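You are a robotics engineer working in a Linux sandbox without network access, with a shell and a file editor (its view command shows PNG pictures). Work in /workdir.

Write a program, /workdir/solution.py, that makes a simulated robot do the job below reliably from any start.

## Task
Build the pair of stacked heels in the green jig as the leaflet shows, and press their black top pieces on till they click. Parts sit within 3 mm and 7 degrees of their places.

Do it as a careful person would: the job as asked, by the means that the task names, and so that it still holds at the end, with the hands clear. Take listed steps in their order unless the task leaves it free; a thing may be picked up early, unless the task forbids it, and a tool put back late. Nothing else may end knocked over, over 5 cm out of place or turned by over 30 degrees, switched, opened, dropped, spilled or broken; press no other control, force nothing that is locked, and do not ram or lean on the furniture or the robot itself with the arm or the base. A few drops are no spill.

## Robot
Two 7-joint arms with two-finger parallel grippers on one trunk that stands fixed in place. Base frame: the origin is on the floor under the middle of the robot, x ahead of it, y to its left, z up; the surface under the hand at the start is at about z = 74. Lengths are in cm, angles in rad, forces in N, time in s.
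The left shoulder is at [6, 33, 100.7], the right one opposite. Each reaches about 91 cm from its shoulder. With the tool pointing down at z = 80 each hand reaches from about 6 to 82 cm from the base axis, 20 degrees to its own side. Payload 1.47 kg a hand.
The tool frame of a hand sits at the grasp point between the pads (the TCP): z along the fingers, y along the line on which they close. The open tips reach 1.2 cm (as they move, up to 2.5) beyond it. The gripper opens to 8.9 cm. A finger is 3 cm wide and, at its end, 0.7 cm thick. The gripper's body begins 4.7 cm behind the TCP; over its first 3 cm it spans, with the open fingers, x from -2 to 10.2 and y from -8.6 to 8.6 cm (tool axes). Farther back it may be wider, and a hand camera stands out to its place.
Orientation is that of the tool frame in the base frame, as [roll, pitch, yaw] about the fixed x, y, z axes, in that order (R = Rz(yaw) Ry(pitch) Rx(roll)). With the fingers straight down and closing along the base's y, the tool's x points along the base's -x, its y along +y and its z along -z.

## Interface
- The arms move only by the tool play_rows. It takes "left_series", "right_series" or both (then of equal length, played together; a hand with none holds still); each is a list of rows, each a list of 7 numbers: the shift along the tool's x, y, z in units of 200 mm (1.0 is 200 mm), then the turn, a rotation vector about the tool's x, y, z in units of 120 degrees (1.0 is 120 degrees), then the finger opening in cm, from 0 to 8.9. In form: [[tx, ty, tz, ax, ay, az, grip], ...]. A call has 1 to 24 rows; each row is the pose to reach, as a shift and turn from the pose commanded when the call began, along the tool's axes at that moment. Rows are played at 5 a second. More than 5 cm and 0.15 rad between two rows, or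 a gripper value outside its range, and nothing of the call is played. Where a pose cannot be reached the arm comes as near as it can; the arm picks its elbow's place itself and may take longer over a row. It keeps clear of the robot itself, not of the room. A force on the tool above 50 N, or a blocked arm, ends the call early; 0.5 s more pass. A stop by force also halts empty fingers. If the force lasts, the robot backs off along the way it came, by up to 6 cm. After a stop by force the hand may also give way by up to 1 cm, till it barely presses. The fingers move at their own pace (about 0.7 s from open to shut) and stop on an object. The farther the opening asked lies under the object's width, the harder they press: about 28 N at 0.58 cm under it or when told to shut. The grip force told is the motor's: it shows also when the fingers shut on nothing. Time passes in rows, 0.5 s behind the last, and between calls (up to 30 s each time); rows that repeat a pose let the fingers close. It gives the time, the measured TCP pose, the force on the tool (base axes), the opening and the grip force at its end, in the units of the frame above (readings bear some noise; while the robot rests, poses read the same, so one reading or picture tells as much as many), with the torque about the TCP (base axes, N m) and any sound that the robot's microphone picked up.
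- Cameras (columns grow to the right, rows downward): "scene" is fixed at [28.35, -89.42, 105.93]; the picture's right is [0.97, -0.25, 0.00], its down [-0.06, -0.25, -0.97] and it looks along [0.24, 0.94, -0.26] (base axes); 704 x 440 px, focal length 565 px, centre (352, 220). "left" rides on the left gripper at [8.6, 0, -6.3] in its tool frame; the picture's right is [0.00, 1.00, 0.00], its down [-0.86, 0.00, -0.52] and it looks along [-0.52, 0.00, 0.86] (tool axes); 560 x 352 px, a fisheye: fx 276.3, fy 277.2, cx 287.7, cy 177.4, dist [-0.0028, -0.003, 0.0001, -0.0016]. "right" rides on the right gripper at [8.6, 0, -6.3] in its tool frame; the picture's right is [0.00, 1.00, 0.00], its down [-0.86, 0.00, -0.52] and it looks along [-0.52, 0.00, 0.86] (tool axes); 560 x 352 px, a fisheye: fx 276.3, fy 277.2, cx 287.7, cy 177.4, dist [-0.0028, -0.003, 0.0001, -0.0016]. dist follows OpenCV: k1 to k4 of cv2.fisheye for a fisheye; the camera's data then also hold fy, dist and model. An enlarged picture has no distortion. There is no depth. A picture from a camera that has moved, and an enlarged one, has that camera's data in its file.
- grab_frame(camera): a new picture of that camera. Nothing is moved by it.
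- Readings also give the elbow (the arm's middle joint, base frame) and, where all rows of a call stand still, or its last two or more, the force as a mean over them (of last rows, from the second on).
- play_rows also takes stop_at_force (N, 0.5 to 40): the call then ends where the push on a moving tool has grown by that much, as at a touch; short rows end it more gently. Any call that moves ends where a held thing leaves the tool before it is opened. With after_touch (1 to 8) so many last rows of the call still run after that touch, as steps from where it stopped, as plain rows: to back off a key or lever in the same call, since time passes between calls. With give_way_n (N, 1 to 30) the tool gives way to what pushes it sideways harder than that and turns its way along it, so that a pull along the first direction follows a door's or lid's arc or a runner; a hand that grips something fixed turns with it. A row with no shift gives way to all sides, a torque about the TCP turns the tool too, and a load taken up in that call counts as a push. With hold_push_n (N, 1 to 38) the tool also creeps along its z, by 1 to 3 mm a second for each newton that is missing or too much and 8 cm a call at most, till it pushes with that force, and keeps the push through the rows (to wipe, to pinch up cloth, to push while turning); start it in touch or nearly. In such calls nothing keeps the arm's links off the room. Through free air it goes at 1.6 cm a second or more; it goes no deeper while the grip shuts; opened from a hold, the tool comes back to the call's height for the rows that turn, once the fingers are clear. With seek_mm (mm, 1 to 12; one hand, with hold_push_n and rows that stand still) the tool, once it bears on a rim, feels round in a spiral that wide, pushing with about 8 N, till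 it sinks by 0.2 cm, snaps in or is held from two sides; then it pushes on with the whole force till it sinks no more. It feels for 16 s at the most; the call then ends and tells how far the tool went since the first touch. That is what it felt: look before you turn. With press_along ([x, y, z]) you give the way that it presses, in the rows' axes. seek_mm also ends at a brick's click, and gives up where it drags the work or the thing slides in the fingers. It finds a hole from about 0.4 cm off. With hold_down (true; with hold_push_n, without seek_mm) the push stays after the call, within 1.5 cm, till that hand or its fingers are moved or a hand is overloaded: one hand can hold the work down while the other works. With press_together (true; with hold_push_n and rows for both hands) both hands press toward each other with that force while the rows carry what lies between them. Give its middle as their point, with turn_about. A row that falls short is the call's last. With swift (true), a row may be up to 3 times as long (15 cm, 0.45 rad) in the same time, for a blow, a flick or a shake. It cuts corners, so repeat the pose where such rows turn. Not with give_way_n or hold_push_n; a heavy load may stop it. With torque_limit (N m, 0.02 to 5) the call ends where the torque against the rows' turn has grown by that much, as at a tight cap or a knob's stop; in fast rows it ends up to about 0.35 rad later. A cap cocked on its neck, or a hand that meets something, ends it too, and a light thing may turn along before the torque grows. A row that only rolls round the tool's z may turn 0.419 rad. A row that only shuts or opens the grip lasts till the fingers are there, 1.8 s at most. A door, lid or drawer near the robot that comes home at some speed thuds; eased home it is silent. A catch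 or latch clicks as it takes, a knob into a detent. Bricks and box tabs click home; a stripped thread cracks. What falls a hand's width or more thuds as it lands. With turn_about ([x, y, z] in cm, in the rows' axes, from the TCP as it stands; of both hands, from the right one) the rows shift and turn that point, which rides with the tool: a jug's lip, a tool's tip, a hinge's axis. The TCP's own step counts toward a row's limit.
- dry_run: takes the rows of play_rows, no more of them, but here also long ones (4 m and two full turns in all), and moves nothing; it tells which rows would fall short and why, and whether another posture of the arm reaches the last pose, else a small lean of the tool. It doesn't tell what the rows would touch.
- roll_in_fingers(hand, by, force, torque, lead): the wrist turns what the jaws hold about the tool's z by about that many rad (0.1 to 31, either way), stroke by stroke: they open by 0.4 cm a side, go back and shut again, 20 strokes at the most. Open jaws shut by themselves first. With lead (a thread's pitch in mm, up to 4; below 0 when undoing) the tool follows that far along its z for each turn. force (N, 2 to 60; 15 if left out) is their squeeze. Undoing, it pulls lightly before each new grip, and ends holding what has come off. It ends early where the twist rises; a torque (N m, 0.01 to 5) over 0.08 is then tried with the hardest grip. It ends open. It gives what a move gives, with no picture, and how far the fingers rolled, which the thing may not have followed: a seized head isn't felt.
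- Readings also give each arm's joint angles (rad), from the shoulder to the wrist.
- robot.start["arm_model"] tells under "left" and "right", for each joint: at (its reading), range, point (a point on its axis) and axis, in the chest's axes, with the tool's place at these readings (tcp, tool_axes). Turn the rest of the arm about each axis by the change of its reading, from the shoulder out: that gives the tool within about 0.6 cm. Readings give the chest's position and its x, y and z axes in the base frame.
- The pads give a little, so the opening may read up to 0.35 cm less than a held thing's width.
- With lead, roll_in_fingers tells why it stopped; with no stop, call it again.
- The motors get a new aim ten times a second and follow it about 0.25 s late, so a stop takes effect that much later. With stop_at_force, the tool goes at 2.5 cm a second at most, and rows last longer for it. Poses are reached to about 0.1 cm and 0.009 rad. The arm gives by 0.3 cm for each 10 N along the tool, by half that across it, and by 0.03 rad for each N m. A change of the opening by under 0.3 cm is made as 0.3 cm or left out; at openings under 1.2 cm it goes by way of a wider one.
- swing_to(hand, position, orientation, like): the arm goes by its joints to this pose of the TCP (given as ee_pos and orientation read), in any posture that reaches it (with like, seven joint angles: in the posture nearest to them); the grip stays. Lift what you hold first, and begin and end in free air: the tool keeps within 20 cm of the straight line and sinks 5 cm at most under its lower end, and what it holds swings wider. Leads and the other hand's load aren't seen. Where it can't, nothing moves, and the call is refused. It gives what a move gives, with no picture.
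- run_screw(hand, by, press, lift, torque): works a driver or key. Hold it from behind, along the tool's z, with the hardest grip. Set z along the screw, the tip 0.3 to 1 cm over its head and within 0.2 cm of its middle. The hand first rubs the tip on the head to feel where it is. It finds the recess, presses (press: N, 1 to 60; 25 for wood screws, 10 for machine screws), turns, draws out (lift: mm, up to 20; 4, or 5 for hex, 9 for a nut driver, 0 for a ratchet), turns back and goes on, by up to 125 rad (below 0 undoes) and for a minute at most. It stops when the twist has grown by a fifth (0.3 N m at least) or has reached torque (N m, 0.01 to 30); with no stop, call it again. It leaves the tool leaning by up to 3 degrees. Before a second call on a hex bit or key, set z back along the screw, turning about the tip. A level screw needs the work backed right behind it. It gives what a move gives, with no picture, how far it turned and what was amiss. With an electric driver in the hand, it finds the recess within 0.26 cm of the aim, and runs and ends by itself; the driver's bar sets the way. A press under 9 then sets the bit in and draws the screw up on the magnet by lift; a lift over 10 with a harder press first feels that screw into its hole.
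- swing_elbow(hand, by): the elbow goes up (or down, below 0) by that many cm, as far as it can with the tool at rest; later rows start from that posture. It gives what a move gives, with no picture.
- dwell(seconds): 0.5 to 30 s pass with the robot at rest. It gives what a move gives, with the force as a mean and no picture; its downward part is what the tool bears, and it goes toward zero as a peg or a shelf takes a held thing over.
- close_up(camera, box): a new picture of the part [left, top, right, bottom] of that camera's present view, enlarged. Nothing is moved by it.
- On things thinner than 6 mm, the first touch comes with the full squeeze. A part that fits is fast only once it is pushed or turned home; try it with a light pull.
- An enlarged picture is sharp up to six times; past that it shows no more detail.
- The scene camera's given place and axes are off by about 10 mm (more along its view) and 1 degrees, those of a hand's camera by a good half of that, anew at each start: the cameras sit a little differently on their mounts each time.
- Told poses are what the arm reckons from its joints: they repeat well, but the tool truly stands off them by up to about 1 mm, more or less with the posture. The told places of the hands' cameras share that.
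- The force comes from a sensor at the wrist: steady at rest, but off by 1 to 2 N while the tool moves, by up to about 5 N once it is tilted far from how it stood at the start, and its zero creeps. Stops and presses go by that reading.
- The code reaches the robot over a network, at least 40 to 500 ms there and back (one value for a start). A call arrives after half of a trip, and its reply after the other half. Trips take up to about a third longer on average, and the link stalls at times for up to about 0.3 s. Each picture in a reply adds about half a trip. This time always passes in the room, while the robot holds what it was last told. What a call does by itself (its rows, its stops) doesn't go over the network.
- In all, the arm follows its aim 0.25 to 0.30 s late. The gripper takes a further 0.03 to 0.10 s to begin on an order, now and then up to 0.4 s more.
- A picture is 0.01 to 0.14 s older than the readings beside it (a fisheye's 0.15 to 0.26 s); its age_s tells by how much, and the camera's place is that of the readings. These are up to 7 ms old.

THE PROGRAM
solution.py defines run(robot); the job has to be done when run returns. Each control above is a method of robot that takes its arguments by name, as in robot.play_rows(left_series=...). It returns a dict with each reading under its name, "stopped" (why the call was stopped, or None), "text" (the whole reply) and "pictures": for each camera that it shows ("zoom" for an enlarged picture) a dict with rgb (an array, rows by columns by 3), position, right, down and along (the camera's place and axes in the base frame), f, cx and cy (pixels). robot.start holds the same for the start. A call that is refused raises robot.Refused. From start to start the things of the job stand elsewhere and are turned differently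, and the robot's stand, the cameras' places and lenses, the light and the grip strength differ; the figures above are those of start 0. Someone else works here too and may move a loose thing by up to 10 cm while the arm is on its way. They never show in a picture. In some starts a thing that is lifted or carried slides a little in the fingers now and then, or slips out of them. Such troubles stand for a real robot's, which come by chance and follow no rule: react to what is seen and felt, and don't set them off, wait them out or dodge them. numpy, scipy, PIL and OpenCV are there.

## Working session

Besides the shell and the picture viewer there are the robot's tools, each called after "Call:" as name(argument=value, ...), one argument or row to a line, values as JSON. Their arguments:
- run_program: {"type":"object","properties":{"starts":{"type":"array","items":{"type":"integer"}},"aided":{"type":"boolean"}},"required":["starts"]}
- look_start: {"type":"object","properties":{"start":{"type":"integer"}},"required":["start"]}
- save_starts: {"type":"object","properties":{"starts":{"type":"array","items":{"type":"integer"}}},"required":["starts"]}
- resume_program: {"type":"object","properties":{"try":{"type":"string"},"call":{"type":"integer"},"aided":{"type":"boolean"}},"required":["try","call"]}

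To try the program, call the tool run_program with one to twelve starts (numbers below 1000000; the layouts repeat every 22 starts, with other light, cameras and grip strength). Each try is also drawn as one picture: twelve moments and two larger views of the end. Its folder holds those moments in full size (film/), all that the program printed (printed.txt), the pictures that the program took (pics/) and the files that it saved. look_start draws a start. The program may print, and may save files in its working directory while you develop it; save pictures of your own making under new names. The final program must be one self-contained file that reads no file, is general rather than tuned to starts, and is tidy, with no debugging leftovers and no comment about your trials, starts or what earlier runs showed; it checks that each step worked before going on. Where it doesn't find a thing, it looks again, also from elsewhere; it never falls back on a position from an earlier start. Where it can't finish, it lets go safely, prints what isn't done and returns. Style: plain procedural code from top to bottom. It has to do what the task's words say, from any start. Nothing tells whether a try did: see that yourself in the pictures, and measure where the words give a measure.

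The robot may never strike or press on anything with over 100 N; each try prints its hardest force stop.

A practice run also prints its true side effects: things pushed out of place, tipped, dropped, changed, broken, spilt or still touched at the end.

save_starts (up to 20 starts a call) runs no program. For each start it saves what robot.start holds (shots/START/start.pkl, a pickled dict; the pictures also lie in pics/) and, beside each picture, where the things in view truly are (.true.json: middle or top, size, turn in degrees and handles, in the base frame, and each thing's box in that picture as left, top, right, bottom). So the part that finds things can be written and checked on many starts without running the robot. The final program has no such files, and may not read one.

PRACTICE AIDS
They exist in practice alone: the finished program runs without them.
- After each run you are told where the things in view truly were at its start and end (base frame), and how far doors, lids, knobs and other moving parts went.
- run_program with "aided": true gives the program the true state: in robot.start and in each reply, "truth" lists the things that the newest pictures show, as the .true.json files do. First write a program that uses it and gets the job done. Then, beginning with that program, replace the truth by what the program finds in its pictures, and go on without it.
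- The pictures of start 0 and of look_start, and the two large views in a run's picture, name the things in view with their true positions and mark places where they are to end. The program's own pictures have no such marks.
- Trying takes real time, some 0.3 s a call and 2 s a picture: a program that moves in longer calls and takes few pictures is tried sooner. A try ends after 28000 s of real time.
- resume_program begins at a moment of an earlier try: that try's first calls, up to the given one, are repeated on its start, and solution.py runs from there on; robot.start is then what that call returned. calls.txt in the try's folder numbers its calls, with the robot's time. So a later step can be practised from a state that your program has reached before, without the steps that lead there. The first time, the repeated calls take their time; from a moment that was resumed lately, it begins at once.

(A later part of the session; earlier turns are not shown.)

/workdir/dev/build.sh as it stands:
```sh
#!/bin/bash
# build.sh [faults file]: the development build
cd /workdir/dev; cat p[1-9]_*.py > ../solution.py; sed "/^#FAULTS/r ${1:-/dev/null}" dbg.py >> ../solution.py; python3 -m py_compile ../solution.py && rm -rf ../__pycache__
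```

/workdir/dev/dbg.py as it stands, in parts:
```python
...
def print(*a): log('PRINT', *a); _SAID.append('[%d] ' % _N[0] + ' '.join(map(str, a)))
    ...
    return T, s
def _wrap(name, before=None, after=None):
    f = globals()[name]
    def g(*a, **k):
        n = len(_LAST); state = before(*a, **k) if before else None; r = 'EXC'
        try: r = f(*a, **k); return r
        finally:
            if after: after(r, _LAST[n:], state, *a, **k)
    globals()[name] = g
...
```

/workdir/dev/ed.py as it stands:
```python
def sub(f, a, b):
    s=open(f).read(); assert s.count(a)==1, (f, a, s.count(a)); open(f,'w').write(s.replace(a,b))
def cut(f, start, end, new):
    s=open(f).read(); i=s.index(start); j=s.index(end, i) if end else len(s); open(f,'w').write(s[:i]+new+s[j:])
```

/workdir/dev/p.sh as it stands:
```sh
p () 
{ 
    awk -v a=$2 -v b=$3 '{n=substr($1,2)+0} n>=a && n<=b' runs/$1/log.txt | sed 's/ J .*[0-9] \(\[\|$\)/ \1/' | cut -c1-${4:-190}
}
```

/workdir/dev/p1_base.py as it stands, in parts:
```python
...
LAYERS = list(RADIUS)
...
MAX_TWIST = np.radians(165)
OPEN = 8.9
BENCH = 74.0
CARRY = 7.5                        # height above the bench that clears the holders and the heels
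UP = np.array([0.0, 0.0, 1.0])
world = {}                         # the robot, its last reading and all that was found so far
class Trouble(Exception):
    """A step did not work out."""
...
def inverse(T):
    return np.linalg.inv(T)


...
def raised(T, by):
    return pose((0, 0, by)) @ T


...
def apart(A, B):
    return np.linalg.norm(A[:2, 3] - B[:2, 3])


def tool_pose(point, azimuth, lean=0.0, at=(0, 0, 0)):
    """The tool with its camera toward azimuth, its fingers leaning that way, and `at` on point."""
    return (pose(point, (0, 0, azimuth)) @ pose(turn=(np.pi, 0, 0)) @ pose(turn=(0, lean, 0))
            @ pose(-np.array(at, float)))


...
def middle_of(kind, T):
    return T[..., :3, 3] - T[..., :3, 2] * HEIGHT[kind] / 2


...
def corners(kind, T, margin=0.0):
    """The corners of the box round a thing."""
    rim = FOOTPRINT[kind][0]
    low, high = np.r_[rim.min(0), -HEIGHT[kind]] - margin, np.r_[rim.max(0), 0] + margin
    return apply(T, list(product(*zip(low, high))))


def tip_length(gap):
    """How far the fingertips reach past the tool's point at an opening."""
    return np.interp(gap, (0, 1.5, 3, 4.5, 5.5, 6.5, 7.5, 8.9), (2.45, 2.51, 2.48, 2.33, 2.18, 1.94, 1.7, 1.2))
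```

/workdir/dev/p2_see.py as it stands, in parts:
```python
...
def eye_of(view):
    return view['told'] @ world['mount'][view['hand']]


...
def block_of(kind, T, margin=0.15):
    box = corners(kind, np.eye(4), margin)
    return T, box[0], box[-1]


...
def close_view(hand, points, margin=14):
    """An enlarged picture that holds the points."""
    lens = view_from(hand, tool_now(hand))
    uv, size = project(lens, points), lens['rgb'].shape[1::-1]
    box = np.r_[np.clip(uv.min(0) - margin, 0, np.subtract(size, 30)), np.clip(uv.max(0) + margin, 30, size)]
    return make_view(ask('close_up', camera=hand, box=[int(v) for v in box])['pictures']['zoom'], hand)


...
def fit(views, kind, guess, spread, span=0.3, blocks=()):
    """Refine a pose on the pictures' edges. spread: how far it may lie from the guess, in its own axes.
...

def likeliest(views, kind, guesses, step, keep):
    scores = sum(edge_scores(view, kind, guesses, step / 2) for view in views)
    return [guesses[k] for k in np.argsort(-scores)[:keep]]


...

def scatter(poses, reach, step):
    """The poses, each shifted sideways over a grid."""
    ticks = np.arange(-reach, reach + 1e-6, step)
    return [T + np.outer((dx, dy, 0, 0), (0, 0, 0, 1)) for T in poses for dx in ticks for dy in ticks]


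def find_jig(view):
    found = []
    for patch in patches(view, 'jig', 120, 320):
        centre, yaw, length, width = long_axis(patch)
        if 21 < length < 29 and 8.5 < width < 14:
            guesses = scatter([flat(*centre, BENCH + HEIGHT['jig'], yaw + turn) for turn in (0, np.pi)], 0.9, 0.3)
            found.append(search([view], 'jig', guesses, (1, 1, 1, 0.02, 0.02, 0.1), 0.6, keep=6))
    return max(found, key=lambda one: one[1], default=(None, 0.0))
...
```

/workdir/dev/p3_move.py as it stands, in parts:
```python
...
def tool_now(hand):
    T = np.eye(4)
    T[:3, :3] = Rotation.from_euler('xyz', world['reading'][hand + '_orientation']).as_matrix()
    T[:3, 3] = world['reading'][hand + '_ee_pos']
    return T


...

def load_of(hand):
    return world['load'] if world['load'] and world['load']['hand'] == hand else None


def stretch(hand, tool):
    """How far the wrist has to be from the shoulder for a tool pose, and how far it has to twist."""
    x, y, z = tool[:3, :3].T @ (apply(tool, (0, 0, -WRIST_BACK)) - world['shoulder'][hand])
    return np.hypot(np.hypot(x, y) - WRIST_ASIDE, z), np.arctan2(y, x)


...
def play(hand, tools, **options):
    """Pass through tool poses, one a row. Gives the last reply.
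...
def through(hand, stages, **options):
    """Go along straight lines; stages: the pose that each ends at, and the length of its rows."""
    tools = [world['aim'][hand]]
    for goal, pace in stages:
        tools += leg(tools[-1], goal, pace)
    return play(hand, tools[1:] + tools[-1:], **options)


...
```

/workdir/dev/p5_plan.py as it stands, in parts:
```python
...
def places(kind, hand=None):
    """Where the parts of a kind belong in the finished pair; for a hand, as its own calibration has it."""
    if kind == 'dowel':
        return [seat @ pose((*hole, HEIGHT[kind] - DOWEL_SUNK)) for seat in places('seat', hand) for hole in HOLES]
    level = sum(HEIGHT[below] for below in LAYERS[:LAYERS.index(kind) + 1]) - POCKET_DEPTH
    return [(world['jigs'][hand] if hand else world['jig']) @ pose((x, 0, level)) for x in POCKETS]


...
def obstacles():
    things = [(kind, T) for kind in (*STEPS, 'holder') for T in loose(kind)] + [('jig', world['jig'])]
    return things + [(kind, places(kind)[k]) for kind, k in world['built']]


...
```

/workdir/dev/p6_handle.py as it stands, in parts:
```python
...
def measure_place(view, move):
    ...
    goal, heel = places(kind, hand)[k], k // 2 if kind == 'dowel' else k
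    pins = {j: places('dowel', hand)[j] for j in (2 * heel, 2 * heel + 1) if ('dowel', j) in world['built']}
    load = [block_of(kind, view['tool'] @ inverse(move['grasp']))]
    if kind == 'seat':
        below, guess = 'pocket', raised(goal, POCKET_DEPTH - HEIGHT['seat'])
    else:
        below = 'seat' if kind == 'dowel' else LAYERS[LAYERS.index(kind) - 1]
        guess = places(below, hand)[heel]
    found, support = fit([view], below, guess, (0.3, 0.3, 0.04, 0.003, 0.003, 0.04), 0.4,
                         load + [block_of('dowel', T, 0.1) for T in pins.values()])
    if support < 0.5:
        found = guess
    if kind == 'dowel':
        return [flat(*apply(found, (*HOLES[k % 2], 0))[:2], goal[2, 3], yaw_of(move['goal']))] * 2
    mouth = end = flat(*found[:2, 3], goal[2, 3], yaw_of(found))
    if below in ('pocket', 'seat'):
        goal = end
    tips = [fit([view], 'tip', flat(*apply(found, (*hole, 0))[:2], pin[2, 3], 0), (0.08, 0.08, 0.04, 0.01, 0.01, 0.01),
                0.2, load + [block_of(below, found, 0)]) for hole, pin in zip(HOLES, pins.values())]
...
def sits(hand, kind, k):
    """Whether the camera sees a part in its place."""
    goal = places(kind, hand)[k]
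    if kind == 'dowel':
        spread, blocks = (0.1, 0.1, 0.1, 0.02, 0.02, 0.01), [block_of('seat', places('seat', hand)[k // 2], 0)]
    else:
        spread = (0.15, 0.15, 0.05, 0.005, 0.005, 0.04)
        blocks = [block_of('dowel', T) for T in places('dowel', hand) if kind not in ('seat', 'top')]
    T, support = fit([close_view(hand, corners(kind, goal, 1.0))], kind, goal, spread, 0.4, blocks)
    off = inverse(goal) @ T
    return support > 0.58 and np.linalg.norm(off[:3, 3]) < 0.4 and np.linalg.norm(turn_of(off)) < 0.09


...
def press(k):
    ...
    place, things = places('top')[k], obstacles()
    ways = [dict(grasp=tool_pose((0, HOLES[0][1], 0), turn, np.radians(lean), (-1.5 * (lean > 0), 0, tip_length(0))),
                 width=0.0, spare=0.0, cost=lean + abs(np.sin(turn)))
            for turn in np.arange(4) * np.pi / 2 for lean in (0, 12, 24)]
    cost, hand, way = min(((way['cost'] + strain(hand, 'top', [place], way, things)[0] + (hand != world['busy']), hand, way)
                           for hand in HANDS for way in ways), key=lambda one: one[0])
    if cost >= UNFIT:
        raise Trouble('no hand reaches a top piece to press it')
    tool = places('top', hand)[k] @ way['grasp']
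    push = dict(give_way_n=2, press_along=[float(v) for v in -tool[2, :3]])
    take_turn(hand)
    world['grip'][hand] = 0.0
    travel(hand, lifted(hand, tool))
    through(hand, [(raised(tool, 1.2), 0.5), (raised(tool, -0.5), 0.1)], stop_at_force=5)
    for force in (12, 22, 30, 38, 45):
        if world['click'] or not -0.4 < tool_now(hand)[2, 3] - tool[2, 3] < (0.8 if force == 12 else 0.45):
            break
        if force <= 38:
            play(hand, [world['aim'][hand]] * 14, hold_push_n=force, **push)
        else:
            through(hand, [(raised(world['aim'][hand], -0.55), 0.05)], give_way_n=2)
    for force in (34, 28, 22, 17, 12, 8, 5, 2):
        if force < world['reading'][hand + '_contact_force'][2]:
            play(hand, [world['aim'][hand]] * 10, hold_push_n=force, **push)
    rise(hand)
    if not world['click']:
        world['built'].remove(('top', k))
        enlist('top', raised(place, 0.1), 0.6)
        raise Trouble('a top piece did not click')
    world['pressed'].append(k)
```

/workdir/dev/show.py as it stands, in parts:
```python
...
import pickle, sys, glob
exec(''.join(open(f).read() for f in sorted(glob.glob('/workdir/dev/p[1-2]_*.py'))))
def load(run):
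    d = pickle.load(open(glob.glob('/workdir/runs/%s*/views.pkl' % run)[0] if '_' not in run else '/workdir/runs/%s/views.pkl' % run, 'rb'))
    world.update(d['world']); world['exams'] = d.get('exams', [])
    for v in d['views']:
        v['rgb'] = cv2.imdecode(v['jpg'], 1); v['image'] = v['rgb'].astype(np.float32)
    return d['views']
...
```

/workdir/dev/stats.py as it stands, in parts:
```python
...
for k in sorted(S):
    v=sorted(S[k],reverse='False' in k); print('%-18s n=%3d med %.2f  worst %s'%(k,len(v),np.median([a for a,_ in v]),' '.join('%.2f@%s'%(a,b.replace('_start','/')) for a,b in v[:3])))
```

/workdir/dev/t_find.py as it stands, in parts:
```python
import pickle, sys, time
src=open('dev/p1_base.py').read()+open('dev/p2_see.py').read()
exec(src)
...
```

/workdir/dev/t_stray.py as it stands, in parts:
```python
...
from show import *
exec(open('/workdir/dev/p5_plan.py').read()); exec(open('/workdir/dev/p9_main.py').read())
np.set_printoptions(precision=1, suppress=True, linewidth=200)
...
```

```bash
cd /workdir/dev; cat > /tmp/e.py <<'EOF'
import sys; sys.path.insert(0,'/workdir/dev')
from ed import *
sub('p6_handle.py', """    for force in (12, 22, 30, 38, 45):
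        if world['click'] or not -0.4 < tool_now(hand)[2, 3] - tool[2, 3] < (0.8 if force == 12 else 0.45):
            break
        if force <= 38:
            play(hand, [world['aim'][hand]] * 14, hold_push_n=force, **push)
        else:
            through(hand, [(raised(world['aim'][hand], -0.55), 0.05)], give_way_n=2)
    for force in (34, 28, 22, 17, 12, 8, 5, 2):
        if force < world['reading'][hand + '_contact_force'][2]:
""", """    for force in (12, 22, 30, 37, 41, 44, 46, 46, 46):
        if world['click'] or not -0.4 < tool_now(hand)[2, 3] - tool[2, 3] < (0.8 if force == 12 else 0.45):
            break
        if force <= MOST_HELD or bearing_down(hand) < 30:
            play(hand, [world['aim'][hand]] * 14, hold_push_n=min(force, MOST_HELD), **push)
        else:
            through(hand, [(raised(world['aim'][hand], (bearing_down(hand) - force) / STIFFNESS), 0.05)])
    for force in (34, 28, 22, 17, 12, 8, 5, 2):
        if force < bearing_down(hand):
""")
sub('p3_move.py', """def load_of(hand):
""", """def bearing_down(hand):
    return world['reading'][hand + '_contact_force'][2]


def load_of(hand):
""")
sub('p1_base.py', """OPEN = 8.9
""", """OPEN = 8.9
MOST_HELD, STIFFNESS = 37, 30      # N that the arm holds by itself in a press; N that it gives a cm for
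""")
EOF
python3 /tmp/e.py
cat > t_sits.py <<'EOF'
"""t_sits.py runs: the check of a placed layer, with the layer there and with the next one absent"""
import sys,time,re,collections; sys.path.insert(0,'/workdir/dev')
from show import *
exec(open('/workdir/dev/p5_plan.py').read())
S=collections.defaultdict(list)
for run in sys.argv[1:]:
    V={v['n']:v for v in load(run)}
    for l in open('/workdir/runs/%s/log.txt'%run):
        m=re.match(r'\[(\d+) \d+\] sits (\w+) (\w+)',l)
        if not m or m[3] not in LAYERS: continue
        v=V[int(m[1])]; kind,T,s,blocks,goal,eye=v['fits'][-1]
        if not any(t['name'][5:9] in ('seat','lift','iece') and np.linalg.norm(t['centre']-middle_of(kind,goal))<0.5 for t in v['truth']): continue
        nxt=LAYERS[min(LAYERS.index(kind)+1,4)]
        for tag,k,g in (('there',kind,goal),('absent',nxt,raised(goal,1.0))):
            b=[block_of('dowel',X) for X in places('dowel',v['hand']) if k not in ('seat','top')]
            sp=(0.15, 0.15, 0.05, 0.005, 0.005, 0.04)
            S[tag,k,'old'].append(fit([v],k,g,sp,0.4,b)[1])
            t=time.time(); S[tag,k,'3x3'].append(max(fit([v],k,X,sp,0.2,b)[1] for X in scatter([g],0.15,0.15))); dt=time.time()-t
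            S[tag,k,'spans'].append(max(fit([v],k,g,sp,span,b)[1] for span in (0.4,0.2)))
print(dt)
for k in sorted(S): v=np.sort(S[k]); print(k,len(v),'min',v[:3].round(2),'med %.2f'%np.median(v),'max',v[-3:].round(2))
EOF
cd ..; python3 dev/t_sits.py $(cd runs; ls -d 020_* 019_*)
```

```text
0.09528732299804688
('absent', 'brown', '3x3') 20 min [0.35 0.36 0.37] med 0.42 max [0.48 0.48 0.48]
('absent', 'brown', 'old') 20 min [0.35 0.36 0.36] med 0.40 max [0.46 0.46 0.47]
('absent', 'brown', 'spans') 20 min [0.36 0.36 0.37] med 0.40 max [0.48 0.48 0.48]
('absent', 'red', '3x3') 20 min [0.34 0.34 0.34] med 0.39 max [0.49 0.51 0.53]
('absent', 'red', 'old') 20 min [0.25 0.27 0.27] med 0.36 max [0.45 0.59 0.63]
('absent', 'red', 'spans') 20 min [0.25 0.27 0.32] med 0.36 max [0.45 0.59 0.63]
('absent', 'tan', '3x3') 21 min [0.24 0.25 0.3 ] med 0.34 max [0.44 0.45 0.5 ]
('absent', 'tan', 'old') 21 min [0.21 0.27 0.27] med 0.35 max [0.43 0.43 0.44]
('absent', 'tan', 'spans') 21 min [0.27 0.27 0.29] med 0.36 max [0.43 0.44 0.44]
('absent', 'top', '3x3') 21 min [0.29 0.29 0.3 ] med 0.37 max [0.42 0.42 0.47]
('absent', 'top', 'old') 21 min [0.24 0.27 0.28] med 0.33 max [0.39 0.41 0.43]
('absent', 'top', 'spans') 21 min [0.27 0.29 0.29] med 0.36 max [0.39 0.41 0.43]
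('there', 'brown', '3x3') 21 min [0.73 0.76 0.76] med 0.80 max [0.87 0.87 0.87]
('there', 'brown', 'old') 21 min [0.57 0.64 0.72] med 0.79 max [0.83 0.84 0.84]
('there', 'brown', 'spans') 21 min [0.57 0.73 0.75] med 0.79 max [0.87 0.87 0.87]
('there', 'red', '3x3') 19 min [0.77 0.78 0.78] med 0.82 max [0.84 0.84 0.86]
('there', 'red', 'old') 19 min [0.73 0.74 0.76] med 0.80 max [0.84 0.84 0.84]
('there', 'red', 'spans') 19 min [0.76 0.76 0.78] med 0.82 max [0.84 0.84 0.86]
('there', 'seat', '3x3') 20 min [0.75 0.76 0.78] med 0.82 max [0.85 0.87 0.89]
('there', 'seat', 'old') 20 min [0.74 0.75 0.76] med 0.81 max [0.83 0.87 0.89]
('there', 'seat', 'spans') 20 min [0.75 0.75 0.78] med 0.82 max [0.85 0.87 0.89]
('there', 'tan', '3x3') 20 min [0.81 0.83 0.83] med 0.85 max [0.86 0.87 0.87]
('there', 'tan', 'old') 20 min [0.8  0.82 0.83] med 0.84 max [0.86 0.86 0.86]
('there', 'tan', 'spans') 20 min [0.8  0.83 0.83] med 0.85 max [0.86 0.87 0.87]
('there', 'top', '3x3') 2 min [0.78 0.79] med 0.78 max [0.78 0.79]
('there', 'top', 'old') 2 min [0.74 0.77] med 0.76 max [0.74 0.77]
('there', 'top', 'spans') 2 min [0.78 0.78] med 0.78 max [0.78 0.78]
```

```bash
cd /workdir; cat > /tmp/t.py <<'EOF'
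import sys,time,re,collections; sys.path.insert(0,'/workdir/dev')
from show import *
exec(open('/workdir/dev/p5_plan.py').read())
np.set_printoptions(precision=2, suppress=True, linewidth=200)
S=collections.defaultdict(list)
for run in sys.argv[1:]:
    V={v['n']:v for v in load(run)}
    for l in open('/workdir/runs/%s/log.txt'%run):
        m=re.match(r'\[(\d+) \d+\] place (\w+)',l)
        if m:
            c=[f for n in range(int(m[1])-3,int(m[1])+1) if n in V for f in [(V[n],)+f for f in V[n]['fits']] if f[1]==m[2] and len(f[4])]
            if not c: continue
            v,kind,T,s,blocks,g,eye=c[-1]
            T2,s2=max((fit([v],kind,X,(0.3, 0.3, 0.04, 0.003, 0.003, 0.04),0.2,blocks) for X in scatter([g],0.15,0.15)),key=lambda f:f[1])
            S['place',kind,'old'].append(s); S['place',kind,'new'].append(s2)
            if apart(T,T2)>0.08: print(run,m[1],kind,'%.2f %.2f'%(s,s2),(T-g)[:3,3],(T2-g)[:3,3])
        m=re.match(r'\[(\d+) \d+\] sits (\w+) dowel',l)
        if m:
            v=V[int(m[1])]; kind,T,s,blocks,goal,eye=v['fits'][-1]
            sp=(0.1, 0.1, 0.1, 0.02, 0.02, 0.01)
            for g in places('dowel',v['hand']):
                if apart(g,goal)>3: continue
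                there=any(t['name'][5:9]=='dowe' and np.linalg.norm(t['centre']-middle_of(kind,g))<0.5 for t in v['truth'])
                S['dowel',there,'old'].append(fit([v],kind,g,sp,0.4,blocks)[1])
                S['dowel',there,'new'].append(max(fit([v],kind,X,sp,0.2,blocks)[1] for X in scatter([g],0.15,0.15)))
for k in sorted(S,key=str): v=np.sort(S[k]); print(k,len(v),'min',v[:3].round(2),'med %.2f'%np.median(v),'max',v[-5:].round(2))
EOF
python3 /tmp/t.py $(cd runs; ls -d 020_* 019_*)
```

```text
019_start51 429 red 0.63 0.79 [ 0.1  -0.04  0.06] [ 0.07  0.11 -0.07]
020_start48 269 red 0.74 0.78 [-0.01 -0.06  0.06] [-0.02  0.06 -0.05]
020_start50 246 red 0.59 0.80 [ 0.06 -0.13  0.08] [ 0.04  0.02 -0.04]
('dowel', False, 'new') 21 min [0.23 0.24 0.24] med 0.29 max [0.36 0.37 0.37 0.42 0.44]
('dowel', False, 'old') 21 min [0.14 0.16 0.16] med 0.26 max [0.31 0.33 0.34 0.39 0.39]
('dowel', True, 'new') 61 min [0.82 0.82 0.83] med 0.87 max [0.9 0.9 0.9 0.9 0.9]
('dowel', True, 'old') 61 min [0.77 0.81 0.82] med 0.86 max [0.88 0.88 0.88 0.89 0.89]
('place', 'brown', 'new') 22 min [0.66 0.67 0.68] med 0.76 max [0.83 0.83 0.87 0.87 0.89]
('place', 'brown', 'old') 22 min [0.62 0.65 0.67] med 0.76 max [0.81 0.82 0.82 0.87 0.87]
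('place', 'pocket', 'new') 20 min [0.68 0.69 0.71] med 0.77 max [0.81 0.82 0.82 0.83 0.83]
('place', 'pocket', 'old') 20 min [0.68 0.69 0.69] med 0.76 max [0.79 0.79 0.81 0.81 0.81]
('place', 'red', 'new') 22 min [0.7  0.77 0.77] med 0.79 max [0.83 0.83 0.86 0.88 0.88]
('place', 'red', 'old') 22 min [0.59 0.62 0.63] med 0.78 max [0.81 0.81 0.82 0.85 0.88]
('place', 'seat', 'new') 63 min [0.74 0.75 0.76] med 0.90 max [0.93 0.93 0.93 0.93 0.94]
('place', 'seat', 'old') 63 min [0.71 0.73 0.74] med 0.90 max [0.93 0.93 0.93 0.93 0.93]
('place', 'tan', 'new') 22 min [0.78 0.78 0.78] med 0.82 max [0.86 0.86 0.87 0.88 0.9 ]
('place', 'tan', 'old') 22 min [0.74 0.76 0.77] med 0.82 max [0.86 0.86 0.87 0.88 0.88]
```

```bash
cd /workdir/dev; cat > /tmp/e.py <<'EOF'
import sys; sys.path.insert(0,'/workdir/dev')
from ed import *
sub('p6_handle.py', """    found, support = fit([view], below, guess, (0.3, 0.3, 0.04, 0.003, 0.003, 0.04), 0.4,
                         load + [block_of('dowel', T, 0.1) for T in pins.values()])
""", """    found, support = fit_close_by(view, below, guess, (0.3, 0.3, 0.04, 0.003, 0.003, 0.04),
                                  load + [block_of('dowel', T, 0.1) for T in pins.values()])
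""")
sub('p6_handle.py', """    T, support = fit([close_view(hand, corners(kind, goal, 1.0))], kind, goal, spread, 0.4, blocks)
    off = inverse(goal) @ T
    return support > 0.58 and""", """    T, support = fit_close_by(close_view(hand, corners(kind, goal, 1.0)), kind, goal, spread, blocks)
    off = inverse(goal) @ T
    return support > 0.61 and""")
sub('p2_see.py', '''def scatter(poses, reach, step):
    """The poses, each shifted sideways over a grid."""
    ticks = np.arange(-reach, reach + 1e-6, step)
    return [T + np.outer((dx, dy, 0, 0), (0, 0, 0, 1)) for T in poses for dx in ticks for dy in ticks]


''', '')
sub('p2_see.py', '''def likeliest(views, kind, guesses, step, keep):
''', '''def scatter(poses, reach, step):
    """The poses, each shifted sideways over a grid."""
    ticks = np.arange(-reach, reach + 1e-6, step)
    return [T + np.outer((dx, dy, 0, 0), (0, 0, 0, 1)) for T in poses for dx in ticks for dy in ticks]


def fit_close_by(view, kind, guess, spread, blocks):
    """The best of several short-sighted fits round a guess, for a shape that has like edges next to its own."""
    return max((fit([view], kind, T, spread, 0.2, blocks) for T in scatter([guess], 0.15, 0.15)), key=lambda found: found[1])


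def likeliest(views, kind, guesses, step, keep):
''')
sub('dbg.py', '''def _wrap(name''', '''_fcb = fit_close_by
def fit_close_by(view, kind, guess, spread, blocks):
    _depth[0] += 1
    T, s = _fcb(view, kind, guess, spread, blocks)
    _depth[0] -= 1
    _LAST.append((kind, T, s)); view['fits'].append((kind, T, s, blocks, guess, eye_of(view)))
    return T, s
def _wrap(name''')
EOF
python3 /tmp/e.py
cat > f_press.py <<'EOF'
# practice: first press stops at 12 N (no click); second leans; third ignores the click till the hardest push
import inspect as _in
_PRESSES = [0]; _play = play; _press0 = press; _strain = strain; _ask = ask; _HEARD = [False]
def play(hand, tools, **options):
    if _PRESSES[0] == 1 and _INP[0] and options.get('hold_push_n', 0) > 12: options['hold_push_n'] = 12
    return _play(hand, tools, **options)
def strain(hand, kind, poses, way, things):
    if _PRESSES[0] == 2 and way['width'] == 0 and way['cost'] < _LEAN: return UNFIT, poses[0]
    return _strain(hand, kind, poses, way, things)
def ask(control, **a):
    r = _ask(control, **a)
    if _PRESSES[0] == 3 and _INP[0]:
        _HEARD[0] |= world['click']
        world['click'] = _HEARD[0] and bearing_down(world['busy']) < 10
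    return r
_INP = [False]; _LEAN = int(np.random.default_rng().choice([12, 24]))
def press(k):
    _PRESSES[0] += 1; _INP[0] = True
    try: return _press0(k)
    finally: _INP[0] = False
EOF
./build.sh /workdir/dev/f_press.py; cd ..
```

```text
(no output)
```

Call:
run_program(
  starts=[55,66,68,72],
  aided=true,
)

```text
start 55: the program ran to its end; ended at 777 s after 312 calls; force stops 0; side effects: none; picture: runs/022_start55/film.png
truly, at the start (base frame, cm): heel seat middle [72.0, 21.0, 74.7], turned -101.0 degrees; heel dowel middle [60.6, 9.8, 76.9], turned -84.0 degrees; heel dowel middle [61.1, 4.8, 76.9], turned -84.0 degrees; heel lift middle [73.0, 3.7, 74.5], turned 155.0 degrees; heel lift middle [48.4, 7.2, 74.5], turned -150.0 degrees; heel lift middle [42.4, -11.9, 74.5], turned 72.0 degrees; heel seat middle [33.2, -24.5, 74.7], turned 55.0 degrees; heel dowel middle [74.4, -36.7, 76.9], turned -122.0 degrees; heel dowel middle [71.8, -40.9, 76.9], turned -122.0 degrees; heel lift middle [47.2, -21.1, 74.5], turned 112.0 degrees; heel lift middle [37.5, -44.3, 74.5], turned 162.0 degrees; heel lift middle [63.7, -51.5, 74.5], turned 36.0 degrees; top piece middle [47.2, 30.8, 74.5], turned 124.0 degrees; top piece middle [46.0, -35.2, 74.5], turned 103.0 degrees; dowel holder middle [60.8, 7.3, 75.0], turned -84.0 degrees
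truly, at the end (base frame, cm): heel seat middle [61.3, -9.1, 75.7], turned -90.0 degrees; heel dowel middle [60.9, -8.0, 77.7], turned -137.0 degrees; heel lift middle [61.3, -9.1, 77.0], turned -90.0 degrees; heel lift middle [61.0, -21.1, 78.0], turned -90.0 degrees; heel lift middle [61.1, -9.0, 79.0], turned -90.0 degrees; heel seat middle [61.2, -21.1, 75.7], turned -90.0 degrees; heel dowel middle [60.9, -10.2, 77.7], turned -91.0 degrees; heel lift middle [61.1, -21.1, 77.0], turned -89.0 degrees; heel lift middle [61.2, -9.1, 78.0], turned -90.0 degrees; heel lift middle [60.9, -21.1, 79.0], turned -90.0 degrees; top piece middle [61.0, -9.1, 80.1], turned -90.0 degrees; top piece middle [60.8, -21.1, 80.1], turned -91.0 degrees; dowel holder middle [73.1, -38.8, 75.0], turned -122.0 degrees; leaflet middle [90.6, -26.8, 87.3], turned -94.0 degrees
[153] Trouble: something now lies in the way to a brown lift.
[259] Trouble: a top piece did not click.
[312] Both heels are built and their top pieces have clicked on. | injected 0

start 66: the program ran to its end; ended at 791 s after 322 calls; force stops 0; side effects: none; picture: runs/022_start66/film.png
truly, at the start (base frame, cm): heel seat middle [77.3, 2.4, 74.7], turned -59.0 degrees; heel dowel middle [71.9, 25.6, 76.9], turned -61.0 degrees; heel dowel middle [74.3, 21.2, 76.9], turned -61.0 degrees; heel lift middle [35.1, 12.8, 74.5], turned 114.0 degrees; heel lift middle [39.7, 29.0, 74.5], turned 135.0 degrees; heel lift middle [39.7, 3.1, 74.5], turned -145.0 degrees; heel seat middle [49.0, -31.6, 74.7], turned -109.0 degrees; heel dowel middle [62.2, -22.0, 76.9], turned -57.0 degrees; heel dowel middle [65.0, -26.1, 76.9], turned -57.0 degrees; heel lift middle [42.0, -15.3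, 74.5], turned 136.0 degrees; heel lift middle [64.8, -38.1, 74.5], turned -131.0 degrees; heel lift middle [49.3, -43.2, 74.5], turned -79.0 degrees; top piece middle [48.7, 45.1, 74.5], turned 101.0 degrees; top piece middle [78.8, -23.6, 74.5], turned 53.0 degrees; dowel holder middle [63.6, -24.1, 75.0], turned -57.0 degrees; dowel holder middle [73.1, 23.4, 75.0], turned -61.0 degrees
truly, at the end (base frame, cm): heel seat middle [61.1, -6.1, 75.7], turned -90.0 degrees; heel dowel middle [60.7, -7.2, 77.7], turned 19.0 degrees; heel lift middle [61.1, -6.1, 77.0], turned -90.0 degrees; heel lift middle [61.0, -6.1, 78.0], turned -90.0 degrees; heel lift middle [60.9, 5.9, 79.0], turned -90.0 degrees; heel seat middle [61.2, 5.9, 75.7], turned -90.0 degrees; heel dowel middle [60.7, -5.0, 77.7], turned -46.0 degrees; heel lift middle [61.1, 5.9, 77.0], turned -90.0 degrees; heel lift middle [61.0, 5.9, 78.0], turned -90.0 degrees; heel lift middle [60.9, -6.1, 79.0], turned -90.0 degrees; top piece middle [60.9, 5.9, 80.1], turned -91.0 degrees; top piece middle [60.8, -6.1, 80.1], turned -90.0 degrees; dowel holder middle [63.6, -24.1, 75.0], turned -57.0 degrees; dowel holder middle [73.1, 23.4, 75.0], turned -61.0 degrees
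[259] Trouble: a top piece did not click.
[322] Both heels are built and their top pieces have clicked on. | injected 0

start 68: the program ran to its end; ended at 757 s after 319 calls; force stops 0; side effects: none; picture: runs/022_start68/film.png
truly, at the start (base frame, cm): heel seat middle [47.2, -12.5, 74.7], turned -111.0 degrees; heel dowel middle [79.6, 12.2, 76.9], turned -70.0 degrees; heel dowel middle [81.2, 7.5, 76.9], turned -70.0 degrees; heel lift middle [65.9, 17.9, 74.5], turned 113.0 degrees; heel lift middle [55.1, 20.0, 74.5], turned -70.0 degrees; heel lift middle [54.3, -3.7, 74.5], turned 38.0 degrees; heel seat middle [64.2, -30.8, 74.7], turned -5.0 degrees; heel dowel middle [73.8, -33.3, 76.9], turned -98.0 degrees; heel dowel middle [73.1, -38.3, 76.9], turned -98.0 degrees; heel lift middle [50.8, -57.6, 74.5], turned 85.0 degrees; heel lift middle [76.9, -24.5, 74.5], turned 126.0 degrees; heel lift middle [50.3, -35.3, 74.5], turned -72.0 degrees; top piece middle [67.1, 32.7, 74.5], turned -72.0 degrees; top piece middle [89.5, -35.4, 74.5], turned 118.0 degrees
truly, at the end (base frame, cm): heel seat middle [66.3, -4.0, 75.7], turned -89.0 degrees; heel lift middle [66.3, -4.0, 77.0], turned -89.0 degrees; heel lift middle [66.1, -4.1, 78.0], turned -90.0 degrees; heel lift middle [65.9, -16.1, 79.0], turned -90.0 degrees; heel seat middle [66.2, -16.1, 75.7], turned -90.0 degrees; heel dowel middle [65.8, -2.9, 77.7], turned -153.0 degrees; heel dowel middle [65.9, -5.1, 77.7], turned -69.0 degrees; heel lift middle [66.1, -16.1, 77.0], turned -90.0 degrees; heel lift middle [66.0, -16.1, 78.0], turned -90.0 degrees; heel lift middle [66.1, -4.1, 79.0], turned -90.0 degrees; top piece middle [66.0, -4.0, 80.1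], turned -90.0 degrees; top piece middle [65.9, -16.1, 80.1], turned -90.0 degrees; dowel holder middle [73.5, -35.8, 75.0], turned -97.0 degrees
[268] Trouble: a top piece did not click.
[319] Both heels are built and their top pieces have clicked on. | injected 0

start 72: the program ran to its end; ended at 810 s after 343 calls; force stops 0; side effects: none; picture: runs/022_start72/film.png
truly, at the start (base frame, cm): heel seat middle [46.1, -9.9, 74.7], turned 49.0 degrees; heel dowel middle [74.8, 27.2, 76.9], turned -80.0 degrees; heel dowel middle [75.7, 22.3, 76.9], turned -80.0 degrees; heel lift middle [67.0, 43.0, 74.5], turned -26.0 degrees; heel lift middle [80.2, 11.0, 74.5], turned -39.0 degrees; heel lift middle [56.3, 22.7, 74.5], turned -166.0 degrees; heel seat middle [74.7, -39.4, 74.7], turned 54.0 degrees; heel dowel middle [76.8, -19.6, 76.9], turned -108.0 degrees; heel dowel middle [75.3, -24.4, 76.9], turned -108.0 degrees; heel lift middle [58.5, -37.8, 74.5], turned 61.0 degrees; heel lift middle [78.1, 1.8, 74.5], turned -147.0 degrees; heel lift middle [46.4, -29.8, 74.5], turned -75.0 degrees; top piece middle [65.4, 17.1, 74.5], turned -178.0 degrees; top piece middle [55.0, -28.7, 74.5], turned -10.0 degrees
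truly, at the end (base frame, cm): heel seat middle [66.1, -11.1, 75.7], turned -90.0 degrees; heel dowel middle [65.9, -0.1, 77.7], turned -89.0 degrees; heel dowel middle [65.9, 2.1, 77.7], turned -137.0 degrees; heel lift middle [66.2, 1.0, 77.0], turned -90.0 degrees; heel lift middle [66.2, 1.0, 78.0], turned -90.0 degrees; heel lift middle [66.1, 1.0, 79.0], turned -90.0 degrees; heel seat middle [66.3, 0.9, 75.7], turned -90.0 degrees; heel lift middle [66.1, -11.1, 77.0], turned -90.0 degrees; heel lift middle [66.0, -11.1, 78.0], turned -90.0 degrees; heel lift middle [65.9, -11.1, 79.0], turned -90.0 degrees; top piece middle [66.0, 0.9, 80.1], turned -91.0 degrees; top piece middle [65.8, -11.1, 80.1], turned -90.0 degrees; dowel holder middle [75.2, 24.6, 75.0], turned -79.0 degrees; dowel holder middle [76.0, -22.2, 75.0], turned -108.0 degrees
[282] Trouble: a top piece did not click.
[343] Both heels are built and their top pieces have clicked on. | injected 0
```

```bash
cd /workdir; for s in 55 66 68 72; do echo == $s; awk '/===== press/{c++; f=(c>=2); if(f)print} /===== top/{f=0} f && /hold=|\. play_ . [2-7] /' runs/022_start$s/log.txt | sed 's/ J [-0-9. ]*//; s/gap 0.0//; s/\. play_//' | cut -c1-130 | grep -v "hold=\(2\|5\|8\|17\|28\|34\) " ; done; source dev/p.sh; p 022_start55 148 160 230
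```

```text
== 55
[272 660] ===== press 1
[273 660]    r 5  [60.88, -19.99, 84.23] F [-0.2, -0.1, 0.5] 
[275 666]    r 14 hold=12 give=2 [60.93, -19.92, 83.41] F [-1.5, -0.1, 12.2] 
[276 670]    r 14 hold=22 give=2 [60.94, -19.89, 83.37] F [-2.0, 0.3, 21.6] 
[277 673]    r 14 hold=30 give=2 [60.94, -19.8, 83.26] F [-1.0, 1.2, 30.1] 
[278 677]    r 14 hold=37 give=2 [60.87, -19.62, 83.07] F [-0.9, 4.4, 36.4] ['heard: snap']
[281 686]    r 10 hold=22 give=2 [60.81, -19.53, 83.04] F [4.0, 4.9, 19.7] 
[283 691]    r 10 hold=12 give=2 [60.76, -19.53, 83.03] F [1.6, 2.7, 11.8] 
[287 702]    r 7  [60.55, -19.61, 88.07] F [0.2, 0.0, 0.4] 
[302 745] ===== press 0
[303 745]    l 4  [60.79, -8.92, 83.88] F [0.0, 0.6, -0.4] 
[305 751]    l 14 hold=12 give=2 [60.85, -9.0, 83.08] F [0.1, 0.5, 10.9] 
[306 755]    l 14 hold=22 give=2 [60.79, -8.99, 82.98] F [0.6, 0.3, 21.7] ['heard: snap']
[307 758]    l 14 hold=30 give=2 [60.79, -9.02, 82.97] F [-1.1, 0.9, 30.7] 
[308 762]    l 14 hold=37 give=2 [60.77, -9.02, 82.97] F [0.5, 0.1, 36.9] 
[309 765]    l 4  [60.76, -9.02, 82.97] F [0.4, 0.5, 38.3] 
[310 767]    l 5  [60.82, -9.04, 83.0] F [-0.1, 1.2, 1.6] ['stops so far: 1', 'stopped in row 5 (left hand): the arm was blocked; 
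[311 769]    l 7  [60.82, -9.0, 87.91] F [0.3, 0.6, 0.0] ['stops so far: 1']
== 66
[273 660] ===== press 0
[274 660]    r 5  [60.87, 6.94, 84.19] F [-0.6, -0.4, 0.4] 
[276 667]    r 14 hold=12 give=2 [60.93, 6.96, 83.31] F [-1.8, -0.6, 12.9] 
[277 670]    r 14 hold=22 give=2 [60.95, 7.03, 83.26] F [-1.6, 0.0, 21.2] 
[278 674]    r 14 hold=30 give=2 [60.89, 7.1, 83.09] F [-0.7, 1.6, 30.7] ['heard: snap']
[280 680]    r 10 hold=22 give=2 [60.87, 7.15, 83.03] F [1.2, 2.8, 22.1] 
[282 685]    r 10 hold=12 give=2 [60.87, 7.19, 83.02] F [-0.3, 1.6, 12.1] 
[286 696]    r 7  [60.76, 7.13, 87.97] F [-0.6, -0.3, 0.3] 
[300 730] ===== press 1
[302 736]    r 6  [60.83, -6.02, 83.94] F [-0.5, -0.4, 0.1] 
[304 742]    r 14 hold=12 give=2 [60.86, -6.04, 83.04] F [-2.6, -1.0, 12.3] 
[305 746]    r 14 hold=22 give=2 [60.84, -6.03, 83.02] F [-1.9, -0.7, 21.6] 
[306 749]    r 14 hold=30 give=2 [60.78, -6.05, 82.95] F [-1.7, -1.1, 29.5] 
[307 753]    r 14 hold=37 give=2 [60.78, -6.06, 82.9] F [-1.4, -0.6, 38.1] ['heard: snap']
[308 756]    r 3  [60.78, -6.06, 82.9] F [-1.4, -0.5, 38.0] 
[309 757]    r 6  [60.78, -6.06, 82.9] F [-3.4, -1.5, 41.4] 
[310 759]    r 5  [60.78, -6.05, 82.89] F [-5.2, -2.4, 44.8] 
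[311 761]    r 2  [60.78, -6.05, 82.89] F [-5.1, -2.4, 44.8] 
[312 762]    r 2  [60.78, -6.05, 82.89] F [-5.9, -3.0, 46.2] 
[315 768]    r 10 hold=22 give=2 [60.65, -6.13, 82.95] F [1.6, 1.0, 21.2] 
[317 774]    r 10 hold=12 give=2 [60.65, -6.15, 82.94] F [1.8, 0.7, 11.9] 
[321 784]    r 7  [60.48, -6.23, 87.89] F [-0.9, -0.4, 0.3] 
== 68
[281 655] ===== press 1
[282 655]    r 5  [65.78, -15.03, 84.19] F [0.3, -0.9, -1.0] 
[284 661]    r 14 hold=12 give=2 [65.93, -14.99, 83.37] F [-0.6, -0.6, 11.0] 
[285 664]    r 14 hold=22 give=2 [65.95, -14.91, 83.31] F [0.7, -0.2, 20.6] 
[286 668]    r 14 hold=30 give=2 [65.92, -14.85, 83.14] F [0.6, 1.9, 29.7] ['heard: snap']
[288 674]    r 10 hold=22 give=2 [65.87, -14.8, 83.07] F [1.7, 2.7, 22.0] 
[290 679]    r 10 hold=12 give=2 [65.86, -14.72, 83.04] F [0.2, 1.3, 12.1] 
[294 689]    r 7  [65.61, -14.75, 87.89] F [0.3, -0.4, -0.6] 
[308 724] ===== press 0
[309 724]    l 4  [65.87, -3.96, 83.83] F [0.5, -0.5, -0.8] 
[311 730]    l 14 hold=12 give=2 [65.78, -3.99, 83.08] F [0.5, -0.2, 11.2] 
[312 733]    l 14 hold=22 give=2 [65.78, -3.98, 83.02] F [-0.7, 0.0, 21.6] 
[313 737]    l 14 hold=30 give=2 [65.76, -4.01, 82.96] F [-1.3, -1.1, 30.4] ['heard: snap']
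[314 740]    l 14 hold=37 give=2 [65.75, -4.03, 82.95] F [-1.3, -0.1, 38.2] 
[315 744]    l 3  [65.75, -4.03, 82.95] F [-1.3, -0.3, 37.9] 
[316 745]    l 6  [65.81, -4.02, 82.99] F [-1.5, 0.5, 3.9] ['stops so far: 1', 'stopped in row 6 (left hand): the arm was blocked;
[318 750]    l 7  [65.81, -4.04, 87.97] F [0.3, -0.7, -0.4] ['stops so far: 1']
== 72
[295 690] ===== press 1
[296 690]    r 5  [65.86, -10.21, 84.21] F [-0.2, 0.0, 0.2] 
[298 697]    r 14 hold=12 give=2 [65.98, -10.14, 83.33] F [-1.3, 0.4, 12.1] 
[299 700]    r 14 hold=22 give=2 [66.03, -10.09, 83.29] F [-2.0, 0.3, 21.7] 
[300 703]    r 14 hold=30 give=2 [65.97, -10.01, 83.13] F [0.4, 2.3, 28.7] ['heard: snap']
[302 709]    r 10 hold=22 give=2 [65.94, -9.89, 83.08] F [0.4, 3.2, 22.5] 
[304 715]    r 10 hold=12 give=2 [65.91, -9.85, 83.07] F [0.1, 1.9, 12.0] 
[308 725]    r 7  [65.7, -9.9, 88.09] F [-0.1, 0.1, 0.0] 
[329 771] ===== press 0
[331 777]    l 6  [65.77, 0.87, 83.91] F [0.1, -0.2, -0.2] 
[333 782]    l 14 hold=12 give=2 [65.81, 0.82, 83.08] F [-0.6, 0.8, 12.0] 
[334 786]    l 14 hold=22 give=2 [65.76, 0.86, 82.96] F [-1.2, 0.1, 22.3] ['heard: snap']
[335 789]    l 14 hold=30 give=2 [65.78, 0.83, 82.95] F [-0.8, 0.6, 30.1] 
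[336 793]    l 14 hold=37 give=2 [65.76, 0.85, 82.94] F [-0.1, -0.2, 36.7] 
[337 796]    l 4  [65.76, 0.84, 82.94] F [-1.4, 0.7, 39.4] 
[338 798]    l 5  [65.77, 0.84, 82.94] F [-2.3, 1.0, 40.9] 
[339 799]    l 5  [65.77, 0.84, 82.94] F [-4.0, 2.0, 43.6] 
[340 801]    l 3  [65.77, 0.84, 82.93] F [-4.7, 2.4, 45.0] 
[341 802]    l 2  [65.79, 0.86, 82.99] F [-0.9, 0.1, 2.0] ['stops so far: 1', 'stopped in row 2 (left hand): the arm was blocked; 
[342 803]    l 7  [65.9, 0.84, 87.93] F [0.2, -0.2, -0.2] ['stops so far: 1']
[148 367]   . play_ r 3  [61.39, -21.12, 78.96] F [0.2, -0.2, 0.5] gap 7.16 
[149 369]   . play_ r 7  [61.33, -21.08, 83.92] F [0.3, 0.0, 0.4] gap 7.16 
[150 371] sits True brown 0.80 (61.38 -20.98 77.50 | -0.0 0.2 -89.8) seat[61.3, -21.0, 75.7] y-90.0 t0 lift[61.3, -21.0, 77.0] y-90.0 t0
[150 371] ===== brown right 0 3.1 (73.03 3.75 74.96 | -0.1 0.0 158.6) (61.23 -8.95 77.51 | 0.0 0.0 -90.0) (-0.02 -0.03 1.75 | 180.0 -20.0 180.0)
[151 371]   . play_ r 20  [73.01, 3.82, 83.7] F [0.7, 0.1, 0.5] gap 7.16 
[153 376] again brown 0.79 (73.00 3.79 74.94 | -0.2 0.2 155.3) lift[73.0, 3.7, 74.5] y155.0 t0
[153 376] PRINT Trouble: something now lies in the way to a brown lift.
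[153 376] ===== brown right 0 3.6 (73.00 3.79 75.00 | 0.0 0.0 155.3) (61.23 -8.95 77.51 | 0.0 0.0 -90.0) (0.00 -0.02 1.76 | 180.0 -20.0 -90.0)
[154 376]   . play_ r 16  [73.0, 3.83, 83.77] F [0.0, -0.2, 0.5] gap 7.16 
[156 381] again brown 0.81 (73.00 3.75 74.94 | -1.3 -0.2 155.1) lift[73.0, 3.7, 74.5] y155.0 t0
[157 381]   . play_ r 21 stop=5 [73.01, 3.79, 76.75] F [-0.1, -0.1, 0.6] gap 7.16 
[158 388]   . play_ r 3  [73.01, 3.8, 76.78] F [-0.2, -0.1, 0.6] gap 5.47 
[159 390]   . play_ r 24  [64.71, -8.97, 84.28] F [-0.2, 0.2, 0.1] gap 5.47 
[160 395]   . play_ r 3  [64.53, -9.62, 84.28] F [-0.1, 0.1, 0.1] gap 5.47 
```

```bash
cd /workdir/dev; cat > /tmp/e.py <<'EOF'
import sys; sys.path.insert(0,'/workdir/dev')
from ed import *
cut('p6_handle.py', 'def press(k):', """    tool = places('top', hand)[k] @ way['grasp']""", '''def press(k):
    """Press a top piece on with the shut fingertips, harder and harder till it clicks."""
    place, things, choices = places('top')[k], obstacles(), []
    for hand, turn, lean in product(HANDS, np.arange(4) * np.pi / 2, (0, 12, 24)):
        grasp = tool_pose((0, HOLES[0][1], 0), turn, np.radians(lean), (-1.5 * (lean > 0), 0, tip_length(0)))
        cost = strain(hand, 'top', [place], dict(grasp=grasp, width=0, spare=0), things)[0] + lean + abs(np.sin(turn))
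        choices.append((cost + stretch(hand, place @ grasp)[0] / 4 + (hand != world['busy']) / 2, hand, grasp))
    cost, hand, grasp = min(choices, key=lambda choice: choice[0])
    if cost >= UNFIT:
        raise Trouble('no hand reaches a top piece to press it')
''')
sub('p6_handle.py', "tool = places('top', hand)[k] @ way['grasp']", "tool = places('top', hand)[k] @ grasp")
EOF
python3 /tmp/e.py; cd ..; (timeout 550 python3 dev/t_dowel.py 0 1 2 3 4 5 > /tmp/d1 &  timeout 550 python3 dev/t_dowel.py 6 7 8 9 10 11 > /tmp/d2; wait); cat /tmp/d1 /tmp/d2
```

```text
0 5s ddnddndnnddnddndnnddnndn []
1 5s nnnndnddnnXnnnnndnndndnn [(1, [5.6, -14.1, -1.0], 144, np.float64(0.0))]
2 4s nnndnnddnndndnXdnndnnddn [(2, [5.8, -11.2, -1.0], 90, np.float64(0.0))]
3 5s ndnndnddnndndnnddXddnnnn [(2, [-5.8, -1.4, -1.0], -90, np.float64(0.0))]
4 5s ddnnnnndnnnnnnnndnddndXn [(1, [17.4, 21.1, 1.0], 99, np.float64(0.0))]
5 5s ndXnnnddndnXddXdnXndnddn [(2, [5.9, -10.5, -1.0], 90, np.float64(0.0)), (2, [5.9, -7.7, -1.0], 90, np.float64(0.0)), (2, [5.9, -8.4, -1.0], 90, np.float64(0.0)), (2, [5.9, -7.7, -1.0], 90, np.float64(0.0))]
[((0, 'd'), 27), ((0, 'n'), 21), ((1, 'X'), 2), ((1, 'd'), 28), ((1, 'n'), 18), ((2, 'X'), 6), ((2, 'n'), 42)]
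6 5s ddnddnnnnnnndnnddnndnndX [(2, [4.2, -12.9, -1.0], 0, np.float64(0.0))]
7 5s ndnddnndnddnddnnnnddndnn []
8 5s ndnnnnndndnnddnddnnnnddn []
9 4s dnnndnddnddnddnddnddnndn []
10 6s ndnndnnnnnnndnnndnnnndnn []
11 4s ndnndndnnndndnnndnddnddn []
[((0, 'd'), 25), ((0, 'n'), 23), ((1, 'd'), 32), ((1, 'n'), 16), ((2, 'X'), 1), ((2, 'n'), 47)]
```

```bash
cd /workdir; cat dev/p[1-9]_*.py > /tmp/final.py; python3 -m pyflakes /tmp/final.py 2>&1 | head; python3 - <<'EOF'
import ast,re,collections
s=open('/tmp/final.py').read(); t=ast.parse(s)
names=[n.name for n in t.body if isinstance(n,(ast.FunctionDef,ast.ClassDef))]
for n in t.body:
    if isinstance(n,ast.Assign):
        for x in ast.walk(n.targets[0]):
            if isinstance(x,ast.Name): names.append(x.id)
uses=collections.Counter(x.id for x in ast.walk(t) if isinstance(x,ast.Name) and isinstance(x.ctx,ast.Load))
print('unused',[n for n in names if not uses[n]], 'dups',[n for n,c in collections.Counter(names).items() if c>1])
for f in t.body:
    if isinstance(f,ast.FunctionDef):
        st={x.id for x in ast.walk(f) if isinstance(x,ast.Name) and isinstance(x.ctx,ast.Store)}|{a.arg for a in f.args.args}
        ld={x.id for x in ast.walk(f) if isinstance(x,ast.Name) and isinstance(x.ctx,ast.Load)}
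        if st-ld-{'_'}: print('unused local',f.name,st-ld)
        if st&set(names): print('shadow',f.name,st&set(names))
print(len(s.split('\n')))
EOF
for f in dev/p[1-9]_*.py; do awk -v f=$f 'length>120{print f":"NR": "$0}' $f; done
```

```text
python3.13: No module named pyflakes
unused ['run'] dups []
shadow d_outline {'play'}
shadow room_for {'obstacles'}
shadow moves_from {'put'}
1642
dev/p1_base.py:24: NAME = {'seat': 'seat', 'dowel': 'dowel', 'brown': 'brown lift', 'tan': 'tan lift', 'red': 'red lift', 'top': 'top piece'}
dev/p2_see.py:216:     return max((fit([view], kind, T, spread, 0.2, blocks) for T in scatter([guess], 0.15, 0.15)), key=lambda found: found[1])
dev/p2_see.py:419:     """The ways that a dowel may rest near a spot, on the bench or on the known things: upright, and lying by direction."""
dev/p2_see.py:423:     ground = np.max([points[:, 2]] + [T[2, 3] * (beside(kind, T, points) < 0) for kind, T in known if kind != 'dowel'], axis=0)
dev/p2_see.py:444:             guesses = guesses[np.linalg.norm(middle_of('dowel', guesses)[:, :2] - middle_of('dowel', T)[:2], axis=1) > 0.7]
dev/p2_see.py:445:         spread = (0.3, 0.4, 0.4, 0.15, 0.1, 0.01) if has_fallen('dowel', guesses[0]) else (0.4, 0.4, 0.1, 0.02, 0.02, 0.01)
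dev/p3_move.py:59: PALM = np.array([point for box in (((-2, 0, 2), np.linspace(-5, 5, 9), (-4.7,)), ((7, 8.6, 10.2), (-2, 0, 2), (-4.7, -7.5)),
dev/p3_move.py:65:     """The least distance from the hand at a pose to the obstacles and the leaflet. The fingers may graze what is under them."""
dev/p3_move.py:220:     return tool_pose(point, azimuth, lean, CAMERA_AT + distance * np.array([-np.sin(CAMERA_TILT), 0, np.cos(CAMERA_TILT)]))
dev/p5_plan.py:91:             for lean, along in ((0, -1.5), (0, 0.3), (0, -3.3), (0, 1.3), (0, -4.3), (25, 0), (45, 0), (25, 1.5), (45, 1.5))]
dev/p5_plan.py:130:     moves, things, puts = [dict(cost=UNFIT, kind=kind, start=start, place=k) for k in numbers], obstacles(), places(kind)
dev/p5_plan.py:177:     tool = max((tool_pose((0, 0, 0), 0, lean) for lean in np.arange(-0.3, 1, 0.05)), key=lambda T: abs((T @ held)[2, 2]))
dev/p5_plan.py:189:     free = np.min([beside(other, T, spots) if tilt_of(T) < 0.4 else np.linalg.norm(spots - middle_of(other, T), axis=1) - 3
dev/p5_plan.py:228:         for standing, other in product(islice(free_spots(first, pose((0, 0, BENCH + BREAST), (np.pi / 2, 0, 0))), 40), HANDS):
dev/p6_handle.py:3:     """Measure a loose thing from just above it; gives its pose and the picture. If it is gone, the list learns of it."""
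dev/p9_main.py:6:         np.linalg.norm(middle_of(other, at) - middle) > 0.6 if other == 'dowel' else outside(other, at, middle[None])[0] > 0.05
dev/p9_main.py:157:         print('Not placed: %s. Top pieces not pressed on: %d.' % (', '.join(undone) or 'nothing', COUNT['top'] - len(world['pressed'])))
```

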